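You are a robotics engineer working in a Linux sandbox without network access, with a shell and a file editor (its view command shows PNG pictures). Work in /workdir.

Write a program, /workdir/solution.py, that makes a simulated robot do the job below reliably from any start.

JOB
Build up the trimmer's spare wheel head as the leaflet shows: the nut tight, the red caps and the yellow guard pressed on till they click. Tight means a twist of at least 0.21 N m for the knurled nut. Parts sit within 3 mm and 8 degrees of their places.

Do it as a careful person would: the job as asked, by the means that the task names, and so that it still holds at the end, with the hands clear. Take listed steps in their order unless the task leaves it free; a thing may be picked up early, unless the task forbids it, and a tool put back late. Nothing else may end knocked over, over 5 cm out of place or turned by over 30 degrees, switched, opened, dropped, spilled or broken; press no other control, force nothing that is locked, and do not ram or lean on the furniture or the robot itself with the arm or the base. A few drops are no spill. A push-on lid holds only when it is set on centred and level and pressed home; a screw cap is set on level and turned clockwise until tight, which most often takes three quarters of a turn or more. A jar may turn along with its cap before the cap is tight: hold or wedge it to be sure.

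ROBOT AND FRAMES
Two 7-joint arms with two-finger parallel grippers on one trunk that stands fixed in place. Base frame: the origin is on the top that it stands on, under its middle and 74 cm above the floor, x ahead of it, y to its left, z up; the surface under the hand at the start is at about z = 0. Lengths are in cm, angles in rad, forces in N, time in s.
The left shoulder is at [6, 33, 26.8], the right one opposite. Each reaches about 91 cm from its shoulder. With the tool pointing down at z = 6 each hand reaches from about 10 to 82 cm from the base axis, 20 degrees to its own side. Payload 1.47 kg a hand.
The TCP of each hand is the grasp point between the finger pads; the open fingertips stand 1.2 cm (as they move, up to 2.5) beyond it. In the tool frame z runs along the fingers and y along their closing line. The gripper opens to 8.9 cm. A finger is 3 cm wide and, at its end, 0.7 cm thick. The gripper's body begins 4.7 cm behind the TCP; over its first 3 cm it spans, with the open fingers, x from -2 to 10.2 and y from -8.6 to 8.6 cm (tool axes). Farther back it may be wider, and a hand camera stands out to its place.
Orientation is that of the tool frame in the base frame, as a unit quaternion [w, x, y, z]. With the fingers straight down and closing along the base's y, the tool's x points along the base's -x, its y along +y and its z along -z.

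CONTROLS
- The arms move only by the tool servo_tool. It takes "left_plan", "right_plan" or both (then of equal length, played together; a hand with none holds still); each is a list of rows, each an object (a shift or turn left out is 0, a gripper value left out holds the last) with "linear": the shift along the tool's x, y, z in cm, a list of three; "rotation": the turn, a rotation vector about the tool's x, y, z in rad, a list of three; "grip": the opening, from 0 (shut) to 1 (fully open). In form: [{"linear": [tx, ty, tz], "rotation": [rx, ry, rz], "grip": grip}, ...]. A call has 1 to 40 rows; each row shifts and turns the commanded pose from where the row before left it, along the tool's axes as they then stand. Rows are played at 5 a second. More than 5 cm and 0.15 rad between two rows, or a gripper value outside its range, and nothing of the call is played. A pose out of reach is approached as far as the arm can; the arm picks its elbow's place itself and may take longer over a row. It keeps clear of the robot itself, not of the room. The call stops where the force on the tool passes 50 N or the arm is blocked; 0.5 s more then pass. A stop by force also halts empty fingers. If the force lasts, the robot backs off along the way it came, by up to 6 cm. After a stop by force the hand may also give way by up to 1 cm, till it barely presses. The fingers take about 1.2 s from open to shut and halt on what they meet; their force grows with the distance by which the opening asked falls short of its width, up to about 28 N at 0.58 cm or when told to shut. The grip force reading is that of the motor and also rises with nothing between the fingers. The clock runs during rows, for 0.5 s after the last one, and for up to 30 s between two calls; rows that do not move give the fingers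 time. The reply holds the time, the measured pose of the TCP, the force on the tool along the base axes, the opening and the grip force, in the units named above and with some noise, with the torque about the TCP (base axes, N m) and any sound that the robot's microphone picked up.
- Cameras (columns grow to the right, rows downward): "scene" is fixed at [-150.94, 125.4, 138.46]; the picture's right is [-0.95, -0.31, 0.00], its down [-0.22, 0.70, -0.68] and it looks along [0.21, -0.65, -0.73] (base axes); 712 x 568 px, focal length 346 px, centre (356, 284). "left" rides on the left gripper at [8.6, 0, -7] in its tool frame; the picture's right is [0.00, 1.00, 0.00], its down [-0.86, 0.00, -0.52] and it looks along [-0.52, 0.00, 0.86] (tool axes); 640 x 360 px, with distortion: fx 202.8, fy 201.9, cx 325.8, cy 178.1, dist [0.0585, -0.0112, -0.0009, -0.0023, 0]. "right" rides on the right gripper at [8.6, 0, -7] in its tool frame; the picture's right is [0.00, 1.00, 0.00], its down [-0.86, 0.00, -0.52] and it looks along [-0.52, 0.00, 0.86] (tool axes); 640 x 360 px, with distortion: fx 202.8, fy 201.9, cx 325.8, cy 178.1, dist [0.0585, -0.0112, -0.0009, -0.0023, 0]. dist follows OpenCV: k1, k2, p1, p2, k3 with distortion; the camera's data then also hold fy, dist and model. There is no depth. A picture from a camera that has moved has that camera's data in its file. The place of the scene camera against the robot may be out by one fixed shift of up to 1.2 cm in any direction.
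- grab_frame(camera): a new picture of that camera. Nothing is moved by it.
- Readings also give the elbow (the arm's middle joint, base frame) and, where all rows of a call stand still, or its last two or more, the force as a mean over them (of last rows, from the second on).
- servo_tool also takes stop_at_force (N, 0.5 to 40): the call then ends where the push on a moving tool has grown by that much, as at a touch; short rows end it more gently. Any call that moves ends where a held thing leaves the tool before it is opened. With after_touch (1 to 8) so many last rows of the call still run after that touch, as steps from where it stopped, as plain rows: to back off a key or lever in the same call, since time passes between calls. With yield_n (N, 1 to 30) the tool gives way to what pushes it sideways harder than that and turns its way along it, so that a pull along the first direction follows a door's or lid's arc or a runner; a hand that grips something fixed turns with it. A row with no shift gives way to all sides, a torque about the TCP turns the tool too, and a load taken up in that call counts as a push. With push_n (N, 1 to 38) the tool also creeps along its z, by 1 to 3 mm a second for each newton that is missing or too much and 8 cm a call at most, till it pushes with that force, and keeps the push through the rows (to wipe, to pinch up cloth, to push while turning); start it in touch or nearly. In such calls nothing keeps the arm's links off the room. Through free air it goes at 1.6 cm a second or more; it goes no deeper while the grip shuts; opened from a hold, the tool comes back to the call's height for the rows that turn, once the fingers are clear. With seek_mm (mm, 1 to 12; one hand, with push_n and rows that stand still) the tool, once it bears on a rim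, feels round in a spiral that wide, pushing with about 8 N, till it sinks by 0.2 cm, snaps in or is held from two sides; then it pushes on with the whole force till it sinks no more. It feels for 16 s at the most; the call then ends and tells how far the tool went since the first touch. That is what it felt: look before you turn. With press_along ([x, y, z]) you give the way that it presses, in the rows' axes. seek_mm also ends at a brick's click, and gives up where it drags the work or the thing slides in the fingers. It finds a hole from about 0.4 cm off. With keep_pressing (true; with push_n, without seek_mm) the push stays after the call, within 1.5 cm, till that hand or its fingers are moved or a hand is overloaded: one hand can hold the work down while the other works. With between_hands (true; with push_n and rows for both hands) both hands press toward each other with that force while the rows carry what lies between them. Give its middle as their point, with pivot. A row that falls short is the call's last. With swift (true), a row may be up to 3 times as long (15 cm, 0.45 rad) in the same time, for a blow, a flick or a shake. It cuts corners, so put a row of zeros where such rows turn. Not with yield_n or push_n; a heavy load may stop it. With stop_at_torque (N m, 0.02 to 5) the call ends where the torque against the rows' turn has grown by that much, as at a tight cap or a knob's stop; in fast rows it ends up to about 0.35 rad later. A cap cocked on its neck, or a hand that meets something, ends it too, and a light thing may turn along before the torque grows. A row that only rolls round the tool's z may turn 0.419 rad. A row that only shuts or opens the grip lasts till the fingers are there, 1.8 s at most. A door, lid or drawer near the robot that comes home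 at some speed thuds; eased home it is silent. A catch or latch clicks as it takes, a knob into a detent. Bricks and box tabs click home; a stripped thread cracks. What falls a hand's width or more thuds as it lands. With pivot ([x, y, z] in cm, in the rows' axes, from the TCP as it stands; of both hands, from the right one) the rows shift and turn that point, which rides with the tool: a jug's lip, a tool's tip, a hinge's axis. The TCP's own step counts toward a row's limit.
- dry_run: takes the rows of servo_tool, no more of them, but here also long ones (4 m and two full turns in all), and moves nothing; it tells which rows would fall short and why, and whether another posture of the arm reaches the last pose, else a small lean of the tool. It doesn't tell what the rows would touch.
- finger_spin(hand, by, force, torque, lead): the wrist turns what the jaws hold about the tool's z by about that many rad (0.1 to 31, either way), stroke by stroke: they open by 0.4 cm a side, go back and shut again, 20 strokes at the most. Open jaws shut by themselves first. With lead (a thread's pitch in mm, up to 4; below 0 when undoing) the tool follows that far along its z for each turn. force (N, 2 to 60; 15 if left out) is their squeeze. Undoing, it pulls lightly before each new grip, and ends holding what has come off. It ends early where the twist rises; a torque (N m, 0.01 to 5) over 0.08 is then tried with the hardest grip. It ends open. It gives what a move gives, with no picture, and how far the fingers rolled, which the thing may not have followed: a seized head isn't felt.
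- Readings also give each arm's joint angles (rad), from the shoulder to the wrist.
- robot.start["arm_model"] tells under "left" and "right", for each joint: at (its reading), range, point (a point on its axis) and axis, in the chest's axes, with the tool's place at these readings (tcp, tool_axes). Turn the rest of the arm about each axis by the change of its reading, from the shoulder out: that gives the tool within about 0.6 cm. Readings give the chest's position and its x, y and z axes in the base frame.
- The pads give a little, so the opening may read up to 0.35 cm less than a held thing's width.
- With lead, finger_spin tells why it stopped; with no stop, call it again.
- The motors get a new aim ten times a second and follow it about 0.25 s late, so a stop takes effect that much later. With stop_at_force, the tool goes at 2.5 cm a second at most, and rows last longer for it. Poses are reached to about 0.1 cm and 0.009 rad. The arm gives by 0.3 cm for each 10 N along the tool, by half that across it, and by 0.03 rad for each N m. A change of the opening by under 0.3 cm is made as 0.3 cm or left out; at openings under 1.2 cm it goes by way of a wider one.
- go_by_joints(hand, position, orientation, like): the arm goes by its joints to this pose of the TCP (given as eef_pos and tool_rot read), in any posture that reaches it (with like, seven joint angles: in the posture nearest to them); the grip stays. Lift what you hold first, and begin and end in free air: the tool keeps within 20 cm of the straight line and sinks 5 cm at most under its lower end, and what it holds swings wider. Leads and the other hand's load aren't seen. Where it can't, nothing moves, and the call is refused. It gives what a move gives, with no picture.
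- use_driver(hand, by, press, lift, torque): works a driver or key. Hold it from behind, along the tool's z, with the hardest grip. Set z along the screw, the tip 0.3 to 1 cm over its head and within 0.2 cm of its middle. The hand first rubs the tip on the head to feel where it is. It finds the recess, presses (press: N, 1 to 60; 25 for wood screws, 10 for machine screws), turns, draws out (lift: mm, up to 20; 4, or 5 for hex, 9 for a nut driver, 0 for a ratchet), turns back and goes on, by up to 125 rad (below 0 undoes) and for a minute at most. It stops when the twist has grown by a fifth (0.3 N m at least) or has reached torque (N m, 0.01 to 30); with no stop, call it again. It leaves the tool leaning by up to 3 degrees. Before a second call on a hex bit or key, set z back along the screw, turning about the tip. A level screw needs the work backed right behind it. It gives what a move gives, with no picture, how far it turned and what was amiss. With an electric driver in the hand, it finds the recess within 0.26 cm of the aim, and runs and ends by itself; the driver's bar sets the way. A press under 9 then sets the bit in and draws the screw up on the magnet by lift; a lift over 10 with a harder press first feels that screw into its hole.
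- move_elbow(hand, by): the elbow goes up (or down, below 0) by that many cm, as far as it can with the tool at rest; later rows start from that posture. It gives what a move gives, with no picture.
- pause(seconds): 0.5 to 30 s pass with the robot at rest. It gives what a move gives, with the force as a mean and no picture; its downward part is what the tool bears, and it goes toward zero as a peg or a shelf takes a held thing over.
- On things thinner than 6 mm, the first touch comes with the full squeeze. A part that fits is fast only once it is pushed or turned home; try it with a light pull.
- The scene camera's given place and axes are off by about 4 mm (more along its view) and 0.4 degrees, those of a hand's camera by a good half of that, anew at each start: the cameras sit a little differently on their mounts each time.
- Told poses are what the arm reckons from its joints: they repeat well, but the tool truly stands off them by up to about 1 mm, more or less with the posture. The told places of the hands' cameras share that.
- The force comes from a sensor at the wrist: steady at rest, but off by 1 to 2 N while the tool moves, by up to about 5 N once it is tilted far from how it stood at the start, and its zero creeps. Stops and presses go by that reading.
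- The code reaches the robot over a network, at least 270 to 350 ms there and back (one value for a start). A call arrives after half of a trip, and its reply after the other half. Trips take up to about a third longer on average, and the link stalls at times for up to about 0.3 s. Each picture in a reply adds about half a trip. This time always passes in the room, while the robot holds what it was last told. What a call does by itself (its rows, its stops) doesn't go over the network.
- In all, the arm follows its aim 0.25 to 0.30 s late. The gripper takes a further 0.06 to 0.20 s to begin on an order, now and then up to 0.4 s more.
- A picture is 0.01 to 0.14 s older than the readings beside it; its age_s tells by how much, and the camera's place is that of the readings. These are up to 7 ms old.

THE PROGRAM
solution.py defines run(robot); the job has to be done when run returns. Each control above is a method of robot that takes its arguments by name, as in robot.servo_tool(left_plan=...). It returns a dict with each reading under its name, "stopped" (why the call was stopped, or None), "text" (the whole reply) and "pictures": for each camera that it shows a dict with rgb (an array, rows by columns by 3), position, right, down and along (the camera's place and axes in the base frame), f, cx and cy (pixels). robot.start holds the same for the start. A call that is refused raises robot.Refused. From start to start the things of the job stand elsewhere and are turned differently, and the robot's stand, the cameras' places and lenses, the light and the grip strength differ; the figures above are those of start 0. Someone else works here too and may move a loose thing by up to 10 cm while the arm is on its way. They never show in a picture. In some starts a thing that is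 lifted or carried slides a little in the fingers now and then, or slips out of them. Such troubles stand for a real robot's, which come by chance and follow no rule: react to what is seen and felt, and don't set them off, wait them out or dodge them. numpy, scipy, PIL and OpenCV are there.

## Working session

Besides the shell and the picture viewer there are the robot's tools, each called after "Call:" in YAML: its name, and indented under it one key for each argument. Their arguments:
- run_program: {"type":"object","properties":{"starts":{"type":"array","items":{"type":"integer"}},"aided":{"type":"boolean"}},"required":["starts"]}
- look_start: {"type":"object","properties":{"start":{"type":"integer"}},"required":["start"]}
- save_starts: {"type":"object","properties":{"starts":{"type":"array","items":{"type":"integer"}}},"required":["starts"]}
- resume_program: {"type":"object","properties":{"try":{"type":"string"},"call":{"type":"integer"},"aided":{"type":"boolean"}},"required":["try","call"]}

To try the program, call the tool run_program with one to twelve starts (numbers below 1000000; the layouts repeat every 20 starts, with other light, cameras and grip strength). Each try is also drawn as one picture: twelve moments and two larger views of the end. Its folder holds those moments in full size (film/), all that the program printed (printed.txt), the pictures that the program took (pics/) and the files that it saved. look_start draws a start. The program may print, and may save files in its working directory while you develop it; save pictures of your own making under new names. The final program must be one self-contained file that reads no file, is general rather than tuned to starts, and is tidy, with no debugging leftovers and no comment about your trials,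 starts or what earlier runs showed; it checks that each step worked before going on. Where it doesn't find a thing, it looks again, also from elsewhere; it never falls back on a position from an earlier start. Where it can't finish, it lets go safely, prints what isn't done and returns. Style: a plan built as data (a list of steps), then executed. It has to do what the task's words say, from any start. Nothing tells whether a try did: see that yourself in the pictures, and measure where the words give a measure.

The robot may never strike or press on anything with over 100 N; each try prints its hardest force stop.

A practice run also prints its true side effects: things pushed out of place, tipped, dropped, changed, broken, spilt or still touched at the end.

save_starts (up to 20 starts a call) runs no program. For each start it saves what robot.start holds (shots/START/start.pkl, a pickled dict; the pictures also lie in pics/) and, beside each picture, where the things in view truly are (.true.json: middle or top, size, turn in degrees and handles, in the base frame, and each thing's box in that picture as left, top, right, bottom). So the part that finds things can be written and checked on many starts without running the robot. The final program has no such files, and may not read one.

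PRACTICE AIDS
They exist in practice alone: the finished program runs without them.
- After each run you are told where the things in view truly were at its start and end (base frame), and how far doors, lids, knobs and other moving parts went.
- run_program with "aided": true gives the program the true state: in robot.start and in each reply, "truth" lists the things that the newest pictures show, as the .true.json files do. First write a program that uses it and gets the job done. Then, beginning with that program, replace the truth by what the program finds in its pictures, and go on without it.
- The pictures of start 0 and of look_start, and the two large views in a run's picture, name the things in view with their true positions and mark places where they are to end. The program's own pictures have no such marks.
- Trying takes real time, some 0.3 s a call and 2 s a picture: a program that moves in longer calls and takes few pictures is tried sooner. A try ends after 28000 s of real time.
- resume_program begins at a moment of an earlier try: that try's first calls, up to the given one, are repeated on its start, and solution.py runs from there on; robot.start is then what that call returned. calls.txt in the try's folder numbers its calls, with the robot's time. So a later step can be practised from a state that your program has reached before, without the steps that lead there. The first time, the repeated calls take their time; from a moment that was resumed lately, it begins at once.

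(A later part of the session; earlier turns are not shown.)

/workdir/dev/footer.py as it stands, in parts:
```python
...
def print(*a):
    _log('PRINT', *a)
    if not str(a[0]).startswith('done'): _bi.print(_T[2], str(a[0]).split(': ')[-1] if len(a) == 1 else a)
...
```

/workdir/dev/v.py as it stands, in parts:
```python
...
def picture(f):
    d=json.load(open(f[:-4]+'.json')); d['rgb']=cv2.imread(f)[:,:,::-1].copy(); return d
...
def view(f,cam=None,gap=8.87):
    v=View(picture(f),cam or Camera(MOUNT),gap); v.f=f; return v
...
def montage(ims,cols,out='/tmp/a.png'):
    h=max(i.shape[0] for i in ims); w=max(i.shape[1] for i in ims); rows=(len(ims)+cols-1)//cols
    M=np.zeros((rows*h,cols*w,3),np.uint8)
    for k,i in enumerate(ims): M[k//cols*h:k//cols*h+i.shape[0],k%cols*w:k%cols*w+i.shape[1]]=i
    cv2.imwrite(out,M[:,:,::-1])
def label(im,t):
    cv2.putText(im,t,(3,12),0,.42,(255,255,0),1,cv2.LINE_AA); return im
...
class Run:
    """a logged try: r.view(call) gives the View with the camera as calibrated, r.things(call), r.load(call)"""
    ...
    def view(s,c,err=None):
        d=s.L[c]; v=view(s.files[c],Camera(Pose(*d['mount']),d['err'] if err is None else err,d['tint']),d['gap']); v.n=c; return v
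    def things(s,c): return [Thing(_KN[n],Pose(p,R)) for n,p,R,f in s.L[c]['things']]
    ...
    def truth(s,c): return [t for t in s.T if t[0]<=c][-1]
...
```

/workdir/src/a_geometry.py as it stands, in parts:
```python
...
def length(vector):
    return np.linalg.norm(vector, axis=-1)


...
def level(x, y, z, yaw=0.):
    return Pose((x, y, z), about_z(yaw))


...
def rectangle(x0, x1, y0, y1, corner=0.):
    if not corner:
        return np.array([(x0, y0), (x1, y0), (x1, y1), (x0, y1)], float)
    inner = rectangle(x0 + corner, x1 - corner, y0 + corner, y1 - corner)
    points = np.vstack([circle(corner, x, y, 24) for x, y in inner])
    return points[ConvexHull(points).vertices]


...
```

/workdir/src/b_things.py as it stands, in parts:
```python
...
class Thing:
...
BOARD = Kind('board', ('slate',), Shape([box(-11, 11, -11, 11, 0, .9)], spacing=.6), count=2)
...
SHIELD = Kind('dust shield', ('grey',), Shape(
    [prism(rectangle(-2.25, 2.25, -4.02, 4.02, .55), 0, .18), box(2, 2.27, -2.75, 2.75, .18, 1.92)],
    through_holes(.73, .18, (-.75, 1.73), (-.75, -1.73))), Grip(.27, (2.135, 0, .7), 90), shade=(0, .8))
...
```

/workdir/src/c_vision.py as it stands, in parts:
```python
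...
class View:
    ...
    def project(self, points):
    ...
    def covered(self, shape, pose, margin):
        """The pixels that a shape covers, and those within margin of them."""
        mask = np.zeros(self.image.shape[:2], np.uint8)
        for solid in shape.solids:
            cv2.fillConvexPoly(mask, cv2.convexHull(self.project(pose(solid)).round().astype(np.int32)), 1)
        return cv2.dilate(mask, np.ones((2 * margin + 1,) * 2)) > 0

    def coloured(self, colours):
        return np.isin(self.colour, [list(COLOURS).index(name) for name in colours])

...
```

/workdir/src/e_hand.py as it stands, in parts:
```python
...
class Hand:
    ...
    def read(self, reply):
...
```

```bash
cd /workdir; n=$(grep -n "> set_on \[left edge\|> set_on \[right edge" runs/014_start40/log.txt | head -1 | cut -d: -f1); tail -n +$n runs/014_start40/log.txt | grep -v "note\|look$\|^\[[ 0-9.]*\] <" | grep -A22 "> check_hold" | sed 's/the force on the tool changed.*"\]/..]/; s/j7 [-0-9.]*//' | cut -c1-270
```

```text
[280  458.7] > check_hold [left]
[281  458.7]      refit check_hold <edge guide [28.54   6.635  7.889] y-0.5 t4.3 s1.00> d [-0.094  0.027  0.036] [0.2 4.2 0.3] sup0.63 fill [0.9]
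[281  458.7]      refit check_hold <head casting [33.196  7.078 -0.011] y-0.0 t0.1 s1.00> d [ 0.102 -0.026  0.043] [ 0.  0. -0.] sup0.49 fill [0.69]
[282  460.6]    l servo 1  T([27.83  6.37 10.77] y0.3 l[0.2 0.1]) F [-0.4, 0.5, -0.5] gap 2.59  
[283  461.9]    l servo 1  T([27.92  6.53 10.72] y-0.1 l[-0.3  0.1]) F [-1.3, 0.3, 0.1] gap 2.59  
[284  462.9]    l servo 1  T([27.79  6.53 10.69] y-0.1 l[-0.3  0.1]) F [-0.5, 0.7, 0.0] gap 2.59  
[285  464.0]    l servo 1  T([27.92  6.52 10.68] y0.3 l[0.2 0.1]) F [-1.1, 0.4, 0.3] gap 2.59  
[286  466.0]    l servo 34 {'stop_at_force': 4} T([27.97  6.48 10.45] y0.3 l[0.2 0.1]) F [-0.8, 0.1, 1.0] gap 2.59  ["stopped in row 5 (left hand): ..]
[287  471.4]    l servo 3 {'push_n': 10, 'seek_mm': 4} T([27.66  6.41  7.68] y0.5 l[-0.2 -1.3]) F [-0.3, 0.8, 1.1] gap 2.59  ['the left tool went since the first touch: [-0.29, 0.01, -2.75]', 'stopped in row 3 (left hand): it sank and bears again, or is held from two si
[288  472.7]    l servo 1  T([27.67  6.39  7.67] y0.3 l[-0.2 -1.3]) F [-0.4, 0.2, 0.7] gap 3.36  
[288  472.7] > check_seat [left edge guide on stud and do]
[289  474.9]    l servo 6  T([27.66  6.4  13.53] y0.3 l[-0.2 -1.4]) F [-0.3, 0.3, 0.5] gap 3.36  
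[290  476.9]    l servo 1  T([27.65  6.43 13.48] y0.5 l[-0.2 -1.3]) F [-0.2, 0.3, 0.5] gap 8.88  
[291  476.9]      refit check_seat <edge guide [28.531  6.504  4.584] y0.4 t1.2 s1.00> d [-0.005 -0.016 -0.006] [ 0.8 -1.   0.4] sup0.80 fill [0.81]
[291  476.9] PRINT done: edge guide on stud and dowel, point to the wheels
[291  476.9] > do [knurled nut tight on the ]
[291  476.9] > inspect [right <knurled nut [ 29.828 -20.061   0.9  ] y-15.1 t0.0 s0.72>]
[293  481.5]    l servo 13  T([29.05 48.01 23.93] y89.9 l[ 0.2 -0.1]) F [-0.2, 0.0, 0.4] gap 8.88  
[295  485.1]    r servo 8  T([ 29.85 -20.13   9.73] y-36.0 l[ 0.1 -0.1]) F [0.2, -0.5, -0.6] gap 8.88  
[298  489.0]    r servo 10  T([ 29.82 -20.04   9.71] y-107.8 l[ 0.  -0.2]) F [0.4, -0.5, -0.9] gap 8.88  
[301  492.4]    r servo 1  T([ 29.77 -19.97   8.94] y-107.4 l[ 0.  -0.2]) F [0.5, -0.3, -1.1] gap 4.39  
[301  492.4] > close_on [right <knurled nut [ 29.836 -20.001   0.899] y-2.2 t0.2 s0.77> G(T([ 29.84 -19.99   3.9 ] y-107.2 l[ 0.1 -0.2]) gap4.4 sdNone c0.1) [v296 v299]]
[302  493.7]    r servo 1  T([ 29.84 -20.     6.91] y-107.4 l[ 0.  -0.2]) F [0.1, -0.5, -0.7] gap 4.39  
--
[309  505.7] > check_hold [right]
[310  505.7]      refit check_hold <knurled nut [27.375  6.469  8.077] y-15.0 t0.3 s1.00> d [-0.011  0.004 -0.01 ] [ 0.1 -0.1 -0. ] sup0.90 fill [0.77]
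[310  505.7]      refit check_hold <head casting [32.989  6.944 -0.023] y-0.2 t0.1 s1.00> d [-0.206 -0.134 -0.012] [ 0.  -0.  -0.2] sup0.56 fill [0.57]
[311  507.4]    r servo 1  T([27.13  6.44 10.68] y-119.7 l[-0.2 -0.3]) F [0.2, -0.1, -1.4] gap 2.71  
[312  508.7]    r servo 1  T([27.15  6.32 10.65] y-119.8 l[ 0.2 -0.1]) F [-0.1, -0.6, -1.3] gap 2.71  
[313  509.7]    r servo 1  T([27.14  6.45 10.74] y-119.9 l[ 0.3 -0. ]) F [0.5, -0.6, -1.5] gap 2.71  
[314  510.8]    r servo 1  T([27.17  6.45 10.62] y-119.9 l[-0.2 -0.1]) F [0.6, -0.3, -1.3] gap 2.71  
[315  514.0]    r servo 18 {'stop_at_force': 4} T([27.2   6.4   9.75] y-119.9 l[-0.2 -0.1]) F [0.5, 0.0, -1.0] gap 2.71  ["stopped in row 12 (right hand): ..]
[315  514.0] > screw_tight [right knurled nut tight on the ]
[316  577.2]    r finge 0 {'hand': 'right', 'by': 20, 'force': 15, 'torque': 0.3, 'lead': 1.0} T([27.21  6.37  9.5 ] y109.6 l[0.  0.2]) F [0.6, -0.9, -1.3] gap 4.13  ['fingers rolled: 17.977', 'strokes: 7', ('M', [0.12, 0.08, 0.0])]
[317  639.3]    r finge 0 {'hand': 'right', 'by': 20, 'force': 15, 'torque': 0.3, 'lead': 1.0} T([27.22  6.44  9.33] y110.0 l[-0.3 -0. ]) F [0.1, -0.4, -0.6] gap 4.13  ['fingers rolled: 15.708', 'strokes: 6', ('M', [0.03, 0.0, 0.0])]
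[318  674.4]    r finge 0 {'hand': 'right', 'by': 20, 'force': 15, 'torque': 0.3, 'lead': 1.0} T([27.2   6.37  9.2 ] y-76.8 l[0.6 0. ]) F [0.6, -0.7, -0.6] gap 4.15  ['fingers rolled: 4.049', 'strokes: 4', 'stopped: the twist at the wrist rose to the torque asked for', 
[318  674.4] > check_seat [right knurled nut tight on the ]
[319  676.3]    r servo 5  T([27.18  6.37 13.48] y-76.8 l[0.6 0. ]) F [0.5, -1.0, -1.1] gap 4.15  
[320  678.1]    r servo 1  T([27.19  6.38 13.49] y-76.8 l[0.6 0. ]) F [0.5, -1.0, -1.0] gap 8.88  
[321  678.1]      refit check_seat <knurled nut [27.173  6.406  6.202] y-0.2 t0.5 s1.00> d [-0.003  0.002  0.026] [-0.4  0.1  0. ] sup0.75 fill [0.79]
[321  678.1] PRINT done: knurled nut tight on the stud
[321  678.1] > do [yellow guard pressed on t]
[321  678.1] > inspect [left <finger guard [35.216 42.36   0.9  ] y-2.2 t0.0 s0.78>]
[323  682.5]    r servo 13  T([ 28.95 -47.99  24.01] y-90.0 l[0.2 0.4]) F [0.5, -0.8, -1.3] gap 8.88  
[325  684.8]    l servo 4  T([35.16 42.48 11.02] y72.0 l[-0.   0.2]) F [-0.4, -0.2, 0.8] gap 8.88  
[328  688.7]    l servo 10  T([35.31 42.29 11.02] y144.0 l[-0.   0.1]) F [-0.6, 0.6, 0.5] gap 8.88  
[331  695.4]    l servo 5  T([36.61 42.31 10.65] y177.8 l[-0.5  0.1]) F [-0.4, 0.2, 0.7] gap 7.2  
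--
[339  709.7] > check_hold [left]
[340  709.7]      refit check_hold <finger guard [35.953  6.998  7.92 ] y-0.0 t0.6 s1.00> d [-0.029 -0.065  0.06 ] [-0.4 -0.2 -0.1] sup0.68 fill [0.99]
[340  709.7]      refit check_hold <head casting [33.108  7.069  0.005] y0.1 t0.1 s1.00> d [0.119 0.125 0.028] [0.  0.  0.3] sup0.53 fill [0.4]
[341  711.5]    l servo 1  T([37.63  7.06 12.62] y179.9 l[0.1 0.3]) F [-0.5, 0.0, 0.4] gap 5.59  
[342  712.5]    l servo 1  T([37.62  7.06 12.61] y-179.7 l[0.1 0.5]) F [-0.6, 0.3, 0.5] gap 5.59  
[343  720.2]    l servo 34 {'stop_at_force': 4} T([37.68  6.98  9.47] y179.9 l[0.1 0.2]) F [-0.5, 0.6, 1.0] gap 5.59  ["stopped in row 34 (left hand): ..]
[344  721.9]    l servo 1  T([37.68  6.98  9.47] y179.9 l[0.1 0.2]) F [-0.7, 0.7, 0.8] gap 6.41  
[344  721.9] > press_home [left yellow guard pressed on t]
[345  723.6]    l servo 4  T([37.64  6.98 12.94] y179.9 l[0.3 0.5]) F [-0.6, 0.2, 0.6] gap 6.41  
[346  725.6]    l servo 1  T([37.6   7.02 12.89] y179.9 l[0.2 0.5]) F [-0.3, 0.4, 0.5] gap 0.0  
[347  726.8]    l servo 1  T([37.61  7.08 12.33] y180.0 l[0.2 0. ]) F [0.3, 0.0, 0.8] gap 0.0  
[348  730.3]    l servo 16 {'stop_at_force': 4} T([37.6   7.04 11.44] y179.9 l[-0.3 -0. ]) F [-0.8, 0.4, 1.5] gap 0.0  ["stopped in row 13 (left hand): ..]
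[349  732.2]    l servo 5 {'push_n': 20} T([37.67  7.01 11.39] y179.9 l[-0.2 -0. ]) F [-6.6, 5.2, 21.2] gap 0.0  [('M', [0.02, 0.27, -0.03])]
[350  734.2]    l servo 5 {'push_n': 30} T([37.64  7.03 11.29] y179.8 l[-0.5 -0.2]) F [-12.3, 10.1, 30.2] gap 0.0  ['heard: snap', ('M', [0.16, 0.3, -0.05])]
[351  735.7]    l servo 3  T([37.6   7.09 12.99] y179.9 l[-0.1  0.2]) F [-0.4, 0.3, 0.7] gap 0.0  
[352  736.9]    l servo 2  T([37.61  7.06 14.29] y179.8 l[-0.6 -0.3]) F [-0.6, 0.1, 0.7] gap 0.0  
[352  736.9] PRINT done: yellow guard pressed on the rear pins
[352  736.9] > empty_hand []
[353  738.1]    l servo 1  T([37.6   7.06 14.27] y179.8 l[-0.6 -0.3]) F [-0.6, 0.2, 0.5] gap 0.0  
[355  741.9]    l servo 13  T([28.99 48.02 23.89] y89.8 l[0.1 0.6]) F [-0.5, 0.4, 0.5] gap 0.0  
```

```bash
cd /workdir; awk -F'[][ ]+' '$2>=120 && $2<=130' runs/014_start41/log.txt | cut -c1-330; cat > /tmp/t.py <<'E'
exec(open('/workdir/dev/v.py').read())
def seg(v):
    pal=np.array([(120,170,120),(0,120,0),(80,90,140),(200,200,200),(255,0,0),(0,0,255),(255,230,0),(200,140,90),(255,0,255),(0,0,0)],np.uint8)
    return pal[v.colour]
def pair(v,pt,half=70,sc=2.2):
    c=v.project(np.array(pt,float)[None])[0].astype(int); im=(255*(picture(v.f)['rgb']/255)**.7).astype(np.uint8)
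    out=[]
    for a in (im,seg(v)):
        a=cv2.copyMakeBorder(a,300,300,300,300,cv2.BORDER_CONSTANT); x,y=np.clip(c,-200,[840,560])+300
        out.append(cv2.resize(a[y-half:y+half,x-half:x+half][::-1,::-1],None,fx=sc,fy=sc,interpolation=cv2.INTER_CUBIC))
    label(out[0],str(getattr(v,'n','')))
    return out
E
cat /tmp/t.py | tail -n +2 >> dev/v.py; cat > /tmp/t.py <<'E'
exec(open('/workdir/dev/v.py').read())
r=Run(14,41); cs=[c for c in r.calls if 120<c<130]; ims=[]
for c in cs: ims+=pair(r.view(c),(25.8,18.7,1.5))
r=Run(14,54); cs=[c for c in r.calls if 135<c<157]; print(cs)
for c in cs[:6]: ims+=pair(r.view(c),(34.5,21.3,2))
montage(ims,4)
E
python /tmp/t.py;  awk -F'[][ ]+' '$2>=100 && $2<=157' runs/014_start54/log.txt | grep -v "servo\|look$"| cut -c1-300
```

```text
[120  185.3]    r servo 1  T([32.91 -5.03 13.43] y-119.8 l[-0.1  0.1]) F [-0.3, 0.1, 0.3] gap 8.84 j7 0.051 
[121  185.3]    look
[121  185.3]      refit check_seat <flanged bush [33.04  -4.991  4.59 ] y0.3 t0.5 s1.00> d [ 0.    -0.001  0.025] [-0.   0.5  0. ] sup0.44 fill [0.6]
[121  185.3] < check_seat None cpu0.1 
[121  185.3] < do None cpu3.7 
[121  185.3] PRINT done: bush on the right spindle
[121  185.3] > do [dust shield over the bush]
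[121  185.3] > inspect [left <dust shield [25.744 18.563  0.912] y4.2 t2.8 s0.64>]
[123  189.9]    r servo 10  T([ 29.2  -47.95  24.11] y-89.8 l[-0.1 -0.1]) F [0.2, 0.2, -0.1] gap 8.84 j7 -1.133 
[125  192.8]    l servo 8  T([25.87 18.59  9.76] y36.3 l[ 0.4 -0.4]) F [0.5, -0.3, 0.5] gap 8.88 j7 -1.752 
[126  192.8]    look
[128  196.5]    l servo 10  T([25.89 18.64  9.85] y107.8 l[0.4 0.2]) F [0.5, 0.2, 0.1] gap 8.88 j7 -0.681 
[129  196.5]    look
[129  196.5]    note cpu0.8 board[31.9 25.4]t0s0.84 board[ 29.7 -31.5]t0s0.83 shield[25.8 18.6]t3s0.64 feed[28.8 -9.1]t0s0.23 guide[30.1 31.9]t0s0.82 feed[ 34.7 -32.7]t0s0.74 cap[ 27.5 -37.3]t0s0.72 pinch[ 29.4 -26.5]t0s0.63 nut[ 26.1 -31.8]t1s0.73 cap[32.8 22. ]t0s0.80 guard[36.5 29.7]t0s0.76 block[37.8 20.9]t0s0.63
[129  196.5]    note cpu1.0 board[31.9 25.4]t0s0.84 board[ 29.7 -31.5]t0s0.83 feed[28.8 -9.1]t0s0.23 guide[30.1 31.9]t0s0.82 feed[ 34.7 -32.7]t0s0.74 cap[ 27.5 -37.3]t0s0.72 pinch[ 29.4 -26.5]t0s0.63 nut[ 26.1 -31.8]t1s0.73 guard[36.5 29.7]t0s0.76 cap[32.8 22.1]t0s0.81 block[37.7 21. ]t0s0.76 shield[25.7 18.6]t0s0.58
[129  196.5] PRINT dust shield over the bushes, lip at the back: no dust shield was where it had been seen
[129  196.5] > empty_hand []
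[130  201.0]    l servo 4  T([25.86 18.62 13.53] y107.8 l[0.3 0.2]) F [0.4, 0.2, -0.1] gap 8.88 j7 -0.677 
[130  201.0] < empty_hand None cpu0.0 
[136, 139, 142, 147, 153, 156]
[101  151.2]    note cpu0.3 board[31.  22.3]t0s0.84 board[ 32.1 -30.7]t0s0.89 feed[28.3  3. ]t0s0.23 block[37.3 16.8]t0s0.55 feed[29.1 -8.9]t0s0.24 pinch[ 36.3 -25.6]t0s0.80 nut[ 26.5 -25.3]t0s0.80 guide[25.3 20.2]t0s0.77 cap[28.1 25.8]t0s0.72 guard[35.8 27.6]t0s0.67 cap[ 27.4 -32.4]t0s0.86 feed[ 31
[101  151.2]    note cpu0.5 board[31.  22.3]t0s0.84 board[ 32.1 -30.7]t0s0.89 feed[28.3  3. ]t0s0.23 block[37.3 16.8]t0s0.55 feed[29.1 -8.9]t0s0.24 guide[25.3 20.2]t0s0.77 cap[28.1 25.8]t0s0.72 guard[35.8 27.6]t0s0.67 cap[ 27.4 -32.4]t0s0.86 nut[ 26.5 -25.3]t0s0.78 bush[ 38.7 -36.7]t0s0.77 feed[ 31.
[101  151.2] < inspect [<flanged bush [ 38.71  -36.673   0.881] y5.6 t0.1 s0.78> [v98 v101]] cpu2.0 
[103  155.6] > close_on [right <flanged bush [ 38.71  -36.673   0.881] y5.6 t0.1 s0.78> G(T([ 38.71 -36.67   4.15] y-144.4 l[ 0.1 -0.1]) gap2.9 sdNone c0.1) [v98 v101]]
[106  159.2]      refit close_on <flanged bush [ 38.687 -36.666   0.877] y5.6 t0.1 s0.78> d [-0.023  0.007 -0.004] [-0.  0. -0.] sup0.67 fill [0.9]
[106  159.2]      refit close_on <flanged bush [ 38.705 -36.661   0.891] y5.6 t0.2 s0.78> d [-0.005  0.012  0.01 ] [-0.  0. -0.] sup0.70 fill [0.93, 0.91, 0.9]
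[108  163.1] < close_on None cpu0.1 
[108  163.1] > set_on [right bush on the right spindle]
[111  168.7] > check_hold [right]
[112  168.7]      refit check_hold <flanged bush [32.886 -5.195  8.118] y30.5 t1.0 s1.00> d [-0.091  0.017 -0.007] [ 0.2 -0.5  0. ] sup0.83 fill [0.48]
[112  168.7]      refit check_hold <head casting [33.017 -2.925 -0.01 ] y-0.0 t0.1 s1.00> d [ 0.064  0.169 -0.014] [ 0.   0.  -0.2] sup0.66 fill [0.78]
[112  168.7] < check_hold None cpu0.1 
[119  183.0] < set_on None cpu0.2 
[119  183.0] > check_seat [right bush on the right spindle]
[122  187.4]      refit check_seat <flanged bush [33.023 -4.928  4.51 ] y-0.0 t0.2 s1.00> d [ 0.002 -0.    -0.08 ] [ 0.2  0.1 -0. ] sup0.72 fill [0.57]
[122  187.4] < check_seat None cpu0.0 
[122  187.4] < do None cpu2.4 
[122  187.4] PRINT done: bush on the right spindle
[122  187.4] > do [dust shield over the bush]
[125  190.1]    note cpu0.8 board[31.  22.3]t0s0.84 board[ 32.1 -30.7]t0s0.89 block[37.3 16.8]t0s0.55 guide[25.3 20.2]t0s0.77 cap[28.1 25.8]t0s0.72 guard[35.8 27.6]t0s0.67 nut[ 26.4 -25.2]t0s0.82 cap[ 27.2 -32.4]t0s0.79 feed[ 30.9 -37.7]t0s0.67 pinch[ 36.1 -25.6]t0s0.65 pinch[28.4  3.5]t90s0.28 pinc
[128  193.7]    note cpu0.5 board[31.  22.3]t0s0.84 board[ 32.1 -30.7]t0s0.89 block[37.3 16.8]t0s0.55 guide[25.3 20.2]t0s0.77 cap[28.1 25.8]t0s0.72 guard[35.8 27.6]t0s0.67 pinch[28.4  3.5]t90s0.28 pinch[29.1  0.2]t0s0.27 nut[ 26.4 -25.3]t0s0.83 pinch[ 36.2 -25.6]t0s0.77 cap[ 27.3 -32.4]t0s0.75 feed[
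[131  196.7]    note cpu0.5 board[31.  22.3]t0s0.84 board[ 32.1 -30.7]t0s0.89 block[37.3 16.8]t0s0.55 guide[25.3 20.2]t0s0.77 cap[28.1 25.8]t0s0.72 guard[35.8 27.6]t0s0.67 pinch[28.4  3.5]t90s0.28 pinch[29.1  0.2]t0s0.27 feed[29.  -8.9]t0s0.22 feed[ 31.  -37.7]t0s0.82 pinch[ 36.3 -25.6]t0s0.79 nut[ 
[136  204.3]    note cpu1.8 board[ 32.1 -30.7]t0s0.89 board[30.9 22.3]t0s0.85 feed[ 31.  -37.7]t0s0.82 pinch[ 36.3 -25.6]t0s0.79 nut[ 26.5 -25.3]t0s0.79 cap[ 27.4 -32.4]t0s0.75 pinch[ 26.8 -25.9]t0s0.34 guide[25.2 20.2]t0s0.83 cap[28.  26.1]t0s0.71 guard[35.7 27.9]t0s0.68 nut[36.8 16.5]t0s0.53 feed[
[136  204.3] > inspect [left <dust shield [34.495 21.971  0.915] y-81.1 t1.1 s0.34>]
[142  214.0]    note cpu1.4 board[ 32.1 -30.7]t0s0.89 board[30.9 22.3]t0s0.85 feed[ 31.  -37.7]t0s0.82 pinch[ 36.3 -25.6]t0s0.79 nut[ 26.5 -25.3]t0s0.79 cap[ 27.4 -32.4]t0s0.75 pinch[ 26.8 -25.9]t0s0.34 guide[25.2 20.2]t0s0.83 feed[11.5 33. ]t90s0.36 pinch[28.9 -4.5]t0s0.26 cap[28.  25.9]t0s0.77 gua
[142  214.0]    note cpu1.5 board[ 32.1 -30.7]t0s0.89 board[30.9 22.3]t0s0.85 feed[ 31.  -37.7]t0s0.82 pinch[ 36.3 -25.6]t0s0.79 nut[ 26.5 -25.3]t0s0.79 cap[ 27.4 -32.4]t0s0.75 pinch[ 26.8 -25.9]t0s0.34 feed[11.5 33. ]t90s0.36 pinch[28.9 -4.5]t0s0.26 guide[25.3 20.2]t0s0.85 cap[28.1 25.9]t0s0.77 gua
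[142  214.0] < inspect [<dust shield [34.533 20.961  1.502] y-84.9 t11.1 s0.54> [v139 v142]] cpu3.6 
[144  221.5] > close_on [left <dust shield [34.533 20.961  1.502] y-84.9 t11.1 s0.54> G(T([34.68 19.48  5.03] y5.1 l[-11.1   0.2]) gap1.9 sdNone c1.2) [v139 v142]]
[147  225.0]      refit close_on <dust shield [34.466 21.01   1.483] y-84.8 t11.1 s0.54> d [-0.067  0.049 -0.019] [-0.   0.   0.1] sup0.32 fill [0.6]
[147  225.0]      refit close_on <dust shield [34.523 20.991  1.433] y-85.0 t11.1 s0.54> d [-0.01   0.03  -0.068] [-0.  -0.  -0.1] sup0.34 fill [0.69, 0.72, 0.6]
[149  228.6] PRINT dust shield over the bushes, lip at the back: the fingers did not close on the dust shield
[149  228.6] > empty_hand []
[150  230.3] < empty_hand None cpu0.0 
[150  230.3] > inspect [left <dust shield [34.533 20.961  1.502] y-84.9 t11.1 s0.54>]
[156  236.0]    note cpu1.2 board[ 32.1 -30.7]t0s0.89 board[30.9 22.3]t0s0.85 feed[ 31.  -37.7]t0s0.82 pinch[ 36.3 -25.6]t0s0.79 nut[ 26.5 -25.3]t0s0.79 cap[ 27.4 -32.4]t0s0.75 pinch[ 26.8 -25.9]t0s0.34 feed[11.5 33. ]t90s0.36 pinch[28.9 -4.5]t0s0.26 guide[25.3 20.2]t0s0.85 block[37.2 18.3]t0s0.52 s
[156  236.0]    note cpu1.4 board[ 32.1 -30.7]t0s0.89 board[30.9 22.3]t0s0.85 feed[ 31.  -37.7]t0s0.82 pinch[ 36.3 -25.6]t0s0.79 nut[ 26.5 -25.3]t0s0.79 cap[ 27.4 -32.4]t0s0.75 pinch[ 26.8 -25.9]t0s0.34 feed[11.5 33. ]t90s0.36 pinch[28.9 -4.5]t0s0.26 guide[25.3 20.1]t0s0.85 cap[28.1 25.9]t0s0.76 gua
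[156  236.0] PRINT dust shield over the bushes, lip at the back: no dust shield was where it had been seen
[156  236.0] > empty_hand []
[157  240.7] < empty_hand None cpu0.0 
```

View /tmp/a.png

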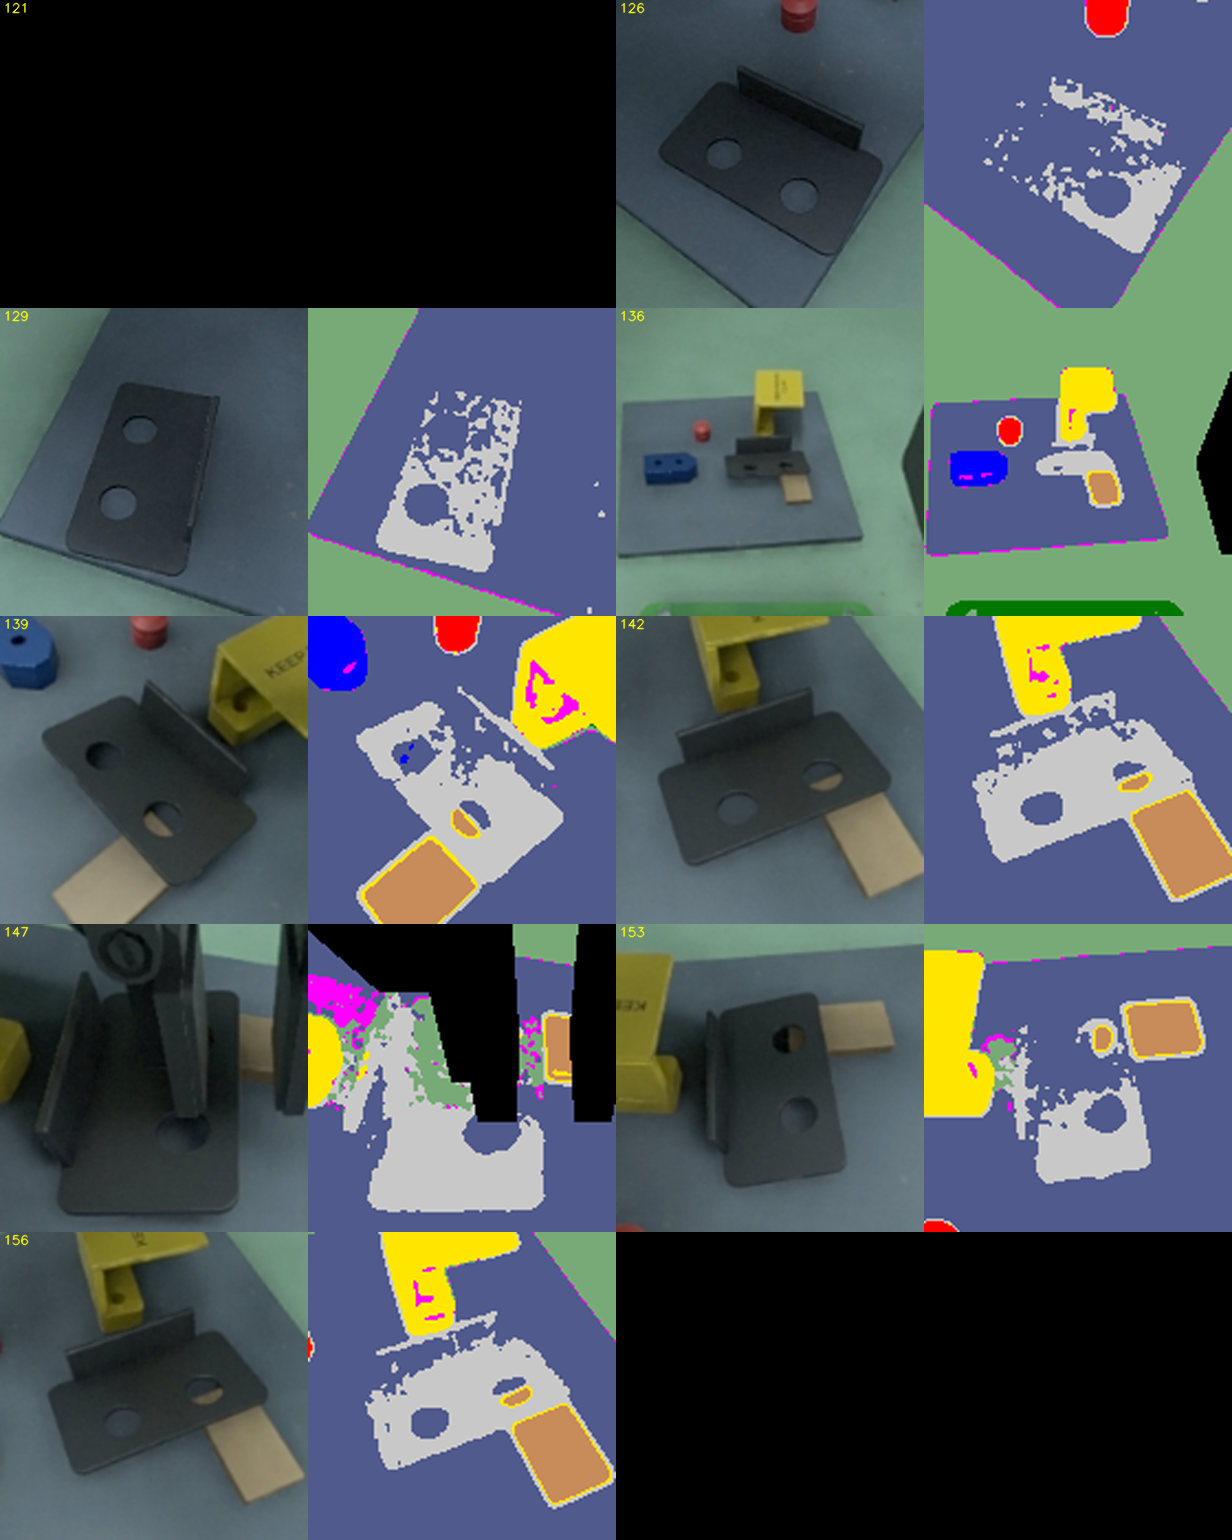

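```bash
cd /workdir; cat > /tmp/t.py <<'E'
exec(open('/workdir/dev/v.py').read())
import matplotlib; matplotlib.use('Agg'); import matplotlib.pyplot as plt
cases=[(14,40),(14,41),(14,42),(14,43),(14,46),(14,47),(14,54),(14,56),(13,0),(13,3)]
fig,ax=plt.subplots(4,5,figsize=(15,10)); 
for k,(run,st) in enumerate(cases):
    r=Run(run,st); i=[int(l[1:4]) for l in r.log if '> inspect' in l and 'dust shield' in l][0]; cs=[c for c in r.calls if c>i][:2]
    tr=[t for t in r.truth(cs[0])[6] if t[0]=='dust shield'][0]
    th=Thing(SHIELD,level(tr[1][0],tr[1][1],tr[1][2]-.96,tr[2]+90))
    for c in cs:
        v=r.view(c); m=v.covered(SHIELD.shape,th.pose,0); inner=cv2.erode(m.astype(np.uint8),np.ones((9,9)))>0; ring=v.covered(SHIELD.shape,th.pose,25)&~v.covered(SHIELD.shape,th.pose,5)
        bd=[t for t in r.things(c) if t.kind is BOARD and length(t.middle-th.middle)<16][0]; ring&=v.covered(BOARD.shape,bd.pose,0)&v.coloured(['slate','grey'])
        lg=np.log(cv2.GaussianBlur(v.image,(0,0),.7)+4); t=lg[...,[0,2]]-lg[...,[1]]-r.L[c]['tint']
        for msk,col in ((ring,'b'),(inner,'r')):
            a=t[msk][::5]; s=np.log(v.shade[msk][::5]+1e-3)
            ax[k//5*2,k%5].plot(a[:,0],a[:,1],col+',',alpha=.5); ax[k//5*2+1,k%5].plot(a[:,1]-a[:,0],s,col+',',alpha=.5)
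    ax[k//5*2,k%5].axis([0,.35,0,.4]); ax[k//5*2,k%5].set_title(f'{st}'); ax[k//5*2+1,k%5].axis([-.15,.3,-3,0]); ax[k//5*2,k%5].grid(); ax[k//5*2+1,k%5].grid()
plt.tight_layout(); plt.savefig('/tmp/a.png',dpi=85)
E
python /tmp/t.py
```

```text
Traceback (most recent call last):
  File "/tmp/t.py", line 2, in <module>
    import matplotlib; matplotlib.use('Agg'); import matplotlib.pyplot as plt
    ^^^^^^^^^^^^^^^^^
ModuleNotFoundError: No module named 'matplotlib'
```

View /tmp/a.png

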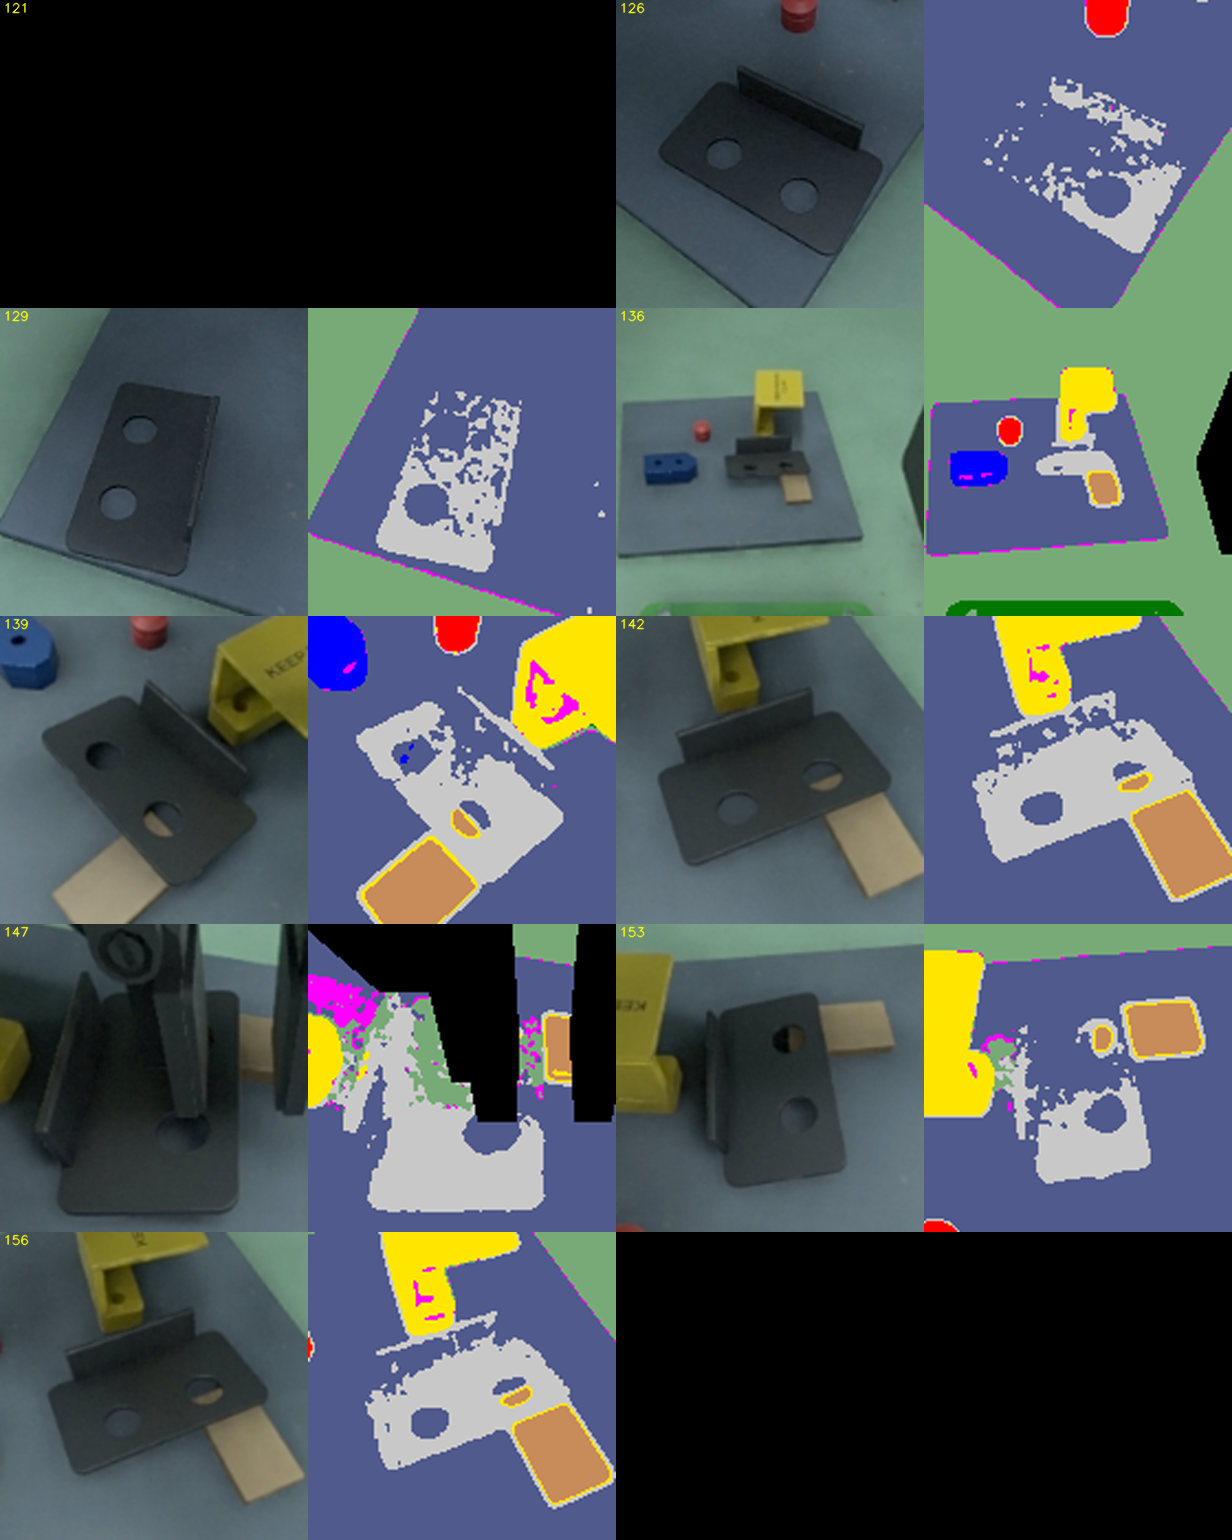

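```bash
cd /workdir; rm /tmp/a.png; cat > /tmp/t.py <<'E'
exec(open('/workdir/dev/v.py').read())
cases=[(14,40),(14,41),(14,42),(14,43),(14,46),(14,47),(14,54),(14,56),(13,0),(13,3)]
S=220
def canvas(t,x0,x1,y0,y1,dx,dy):
    im=np.full((S,S,3),255,np.uint8)
    for x in np.arange(np.ceil(x0/dx)*dx,x1,dx): cv2.line(im,(int((x-x0)/(x1-x0)*S),0),(int((x-x0)/(x1-x0)*S),S),(210,210,210) if abs(x)>1e-6 else (0,0,0))
    for y in np.arange(np.ceil(y0/dy)*dy,y1,dy): cv2.line(im,(0,int((y1-y)/(y1-y0)*S)),(S,int((y1-y)/(y1-y0)*S)),(210,210,210))
    cv2.putText(im,t,(3,12),0,.45,(0,0,0)); cv2.rectangle(im,(0,0),(S-1,S-1),(0,0,0))
    def put(x,y,c):
        i=np.clip(((y1-y)/(y1-y0)*S).astype(int),0,S-1); j=np.clip(((x-x0)/(x1-x0)*S).astype(int),0,S-1); im[i,j]=c
    return im,put
A=[];Bq=[]
for k,(run,st) in enumerate(cases):
    r=Run(run,st); i=[int(l[1:4]) for l in r.log if '> inspect' in l and 'dust shield' in l][0]; cs=[c for c in r.calls if c>i][:2]
    tr=[t for t in r.truth(cs[0])[6] if t[0]=='dust shield'][0]
    th=Thing(SHIELD,level(tr[1][0],tr[1][1],tr[1][2]-.96,tr[2]+90))
    i1,p1=canvas(f'{st} r,b',0,.4,0,.4,.1,.1); i2,p2=canvas(f'{st} b-r,logshade',-.15,.3,-3,0,.1,.5); A.append(i1); Bq.append(i2)
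    for c in cs:
        v=r.view(c); m=v.covered(SHIELD.shape,th.pose,0); inner=cv2.erode(m.astype(np.uint8),np.ones((9,9)))>0; ring=v.covered(SHIELD.shape,th.pose,25)&~v.covered(SHIELD.shape,th.pose,5)
        bd=[t for t in r.things(c) if t.kind is BOARD and length(t.middle-th.middle)<16][0]; ring&=v.covered(BOARD.shape,bd.pose,0)&v.coloured(['slate','grey'])
        lg=np.log(cv2.GaussianBlur(v.image,(0,0),.7)+4); t=lg[...,[0,2]]-lg[...,[1]]-r.L[c]['tint']
        for msk,col in ((ring,(0,0,255)),(inner,(255,0,0))):
            a=t[msk][::3]; s=np.log(v.shade[msk][::3]+1e-3); p1(a[:,0],a[:,1],col); p2(a[:,1]-a[:,0],s,col)
    print(st,r.L[c]['tint'])
montage(A[:5]+Bq[:5]+A[5:]+Bq[5:],5)
E
python /tmp/t.py
```

```text
40 [-0.266 -0.242]
41 [-0.377 -0.125]
42 [-0.29  -0.237]
43 [-0.326 -0.175]
46 [-0.313 -0.173]
47 [-0.268 -0.229]
54 [-0.355 -0.202]
56 [-0.36  -0.185]Traceback (most recent call last):
  File "/tmp/t.py", line 14, in <module>
    r=Run(run,st); i=[int(l[1:4]) for l in r.log if '> inspect' in l and 'dust shield' in l][0]; cs=[c for c in r.calls if c>i][:2]
                     ~~~~~~~~~~~~~~~~~~~~~~~~~~~~~~~~~~~~~~~~~~~~~~~~~~~~~~~~~~~~~~~~~~~~~~~^^^
IndexError: list index out of range
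```

View /tmp/a.png

```text
The path /tmp/a.png does not exist. Please provide a valid path.
```

```bash
cd /workdir; sed -i 's/,(13,0),(13,3)\]/]/; s/montage(A.*/montage(A[:4]+Bq[:4]+A[4:]+Bq[4:],4)/' /tmp/t.py; python /tmp/t.py >/dev/null
```

```text
(no output)
```

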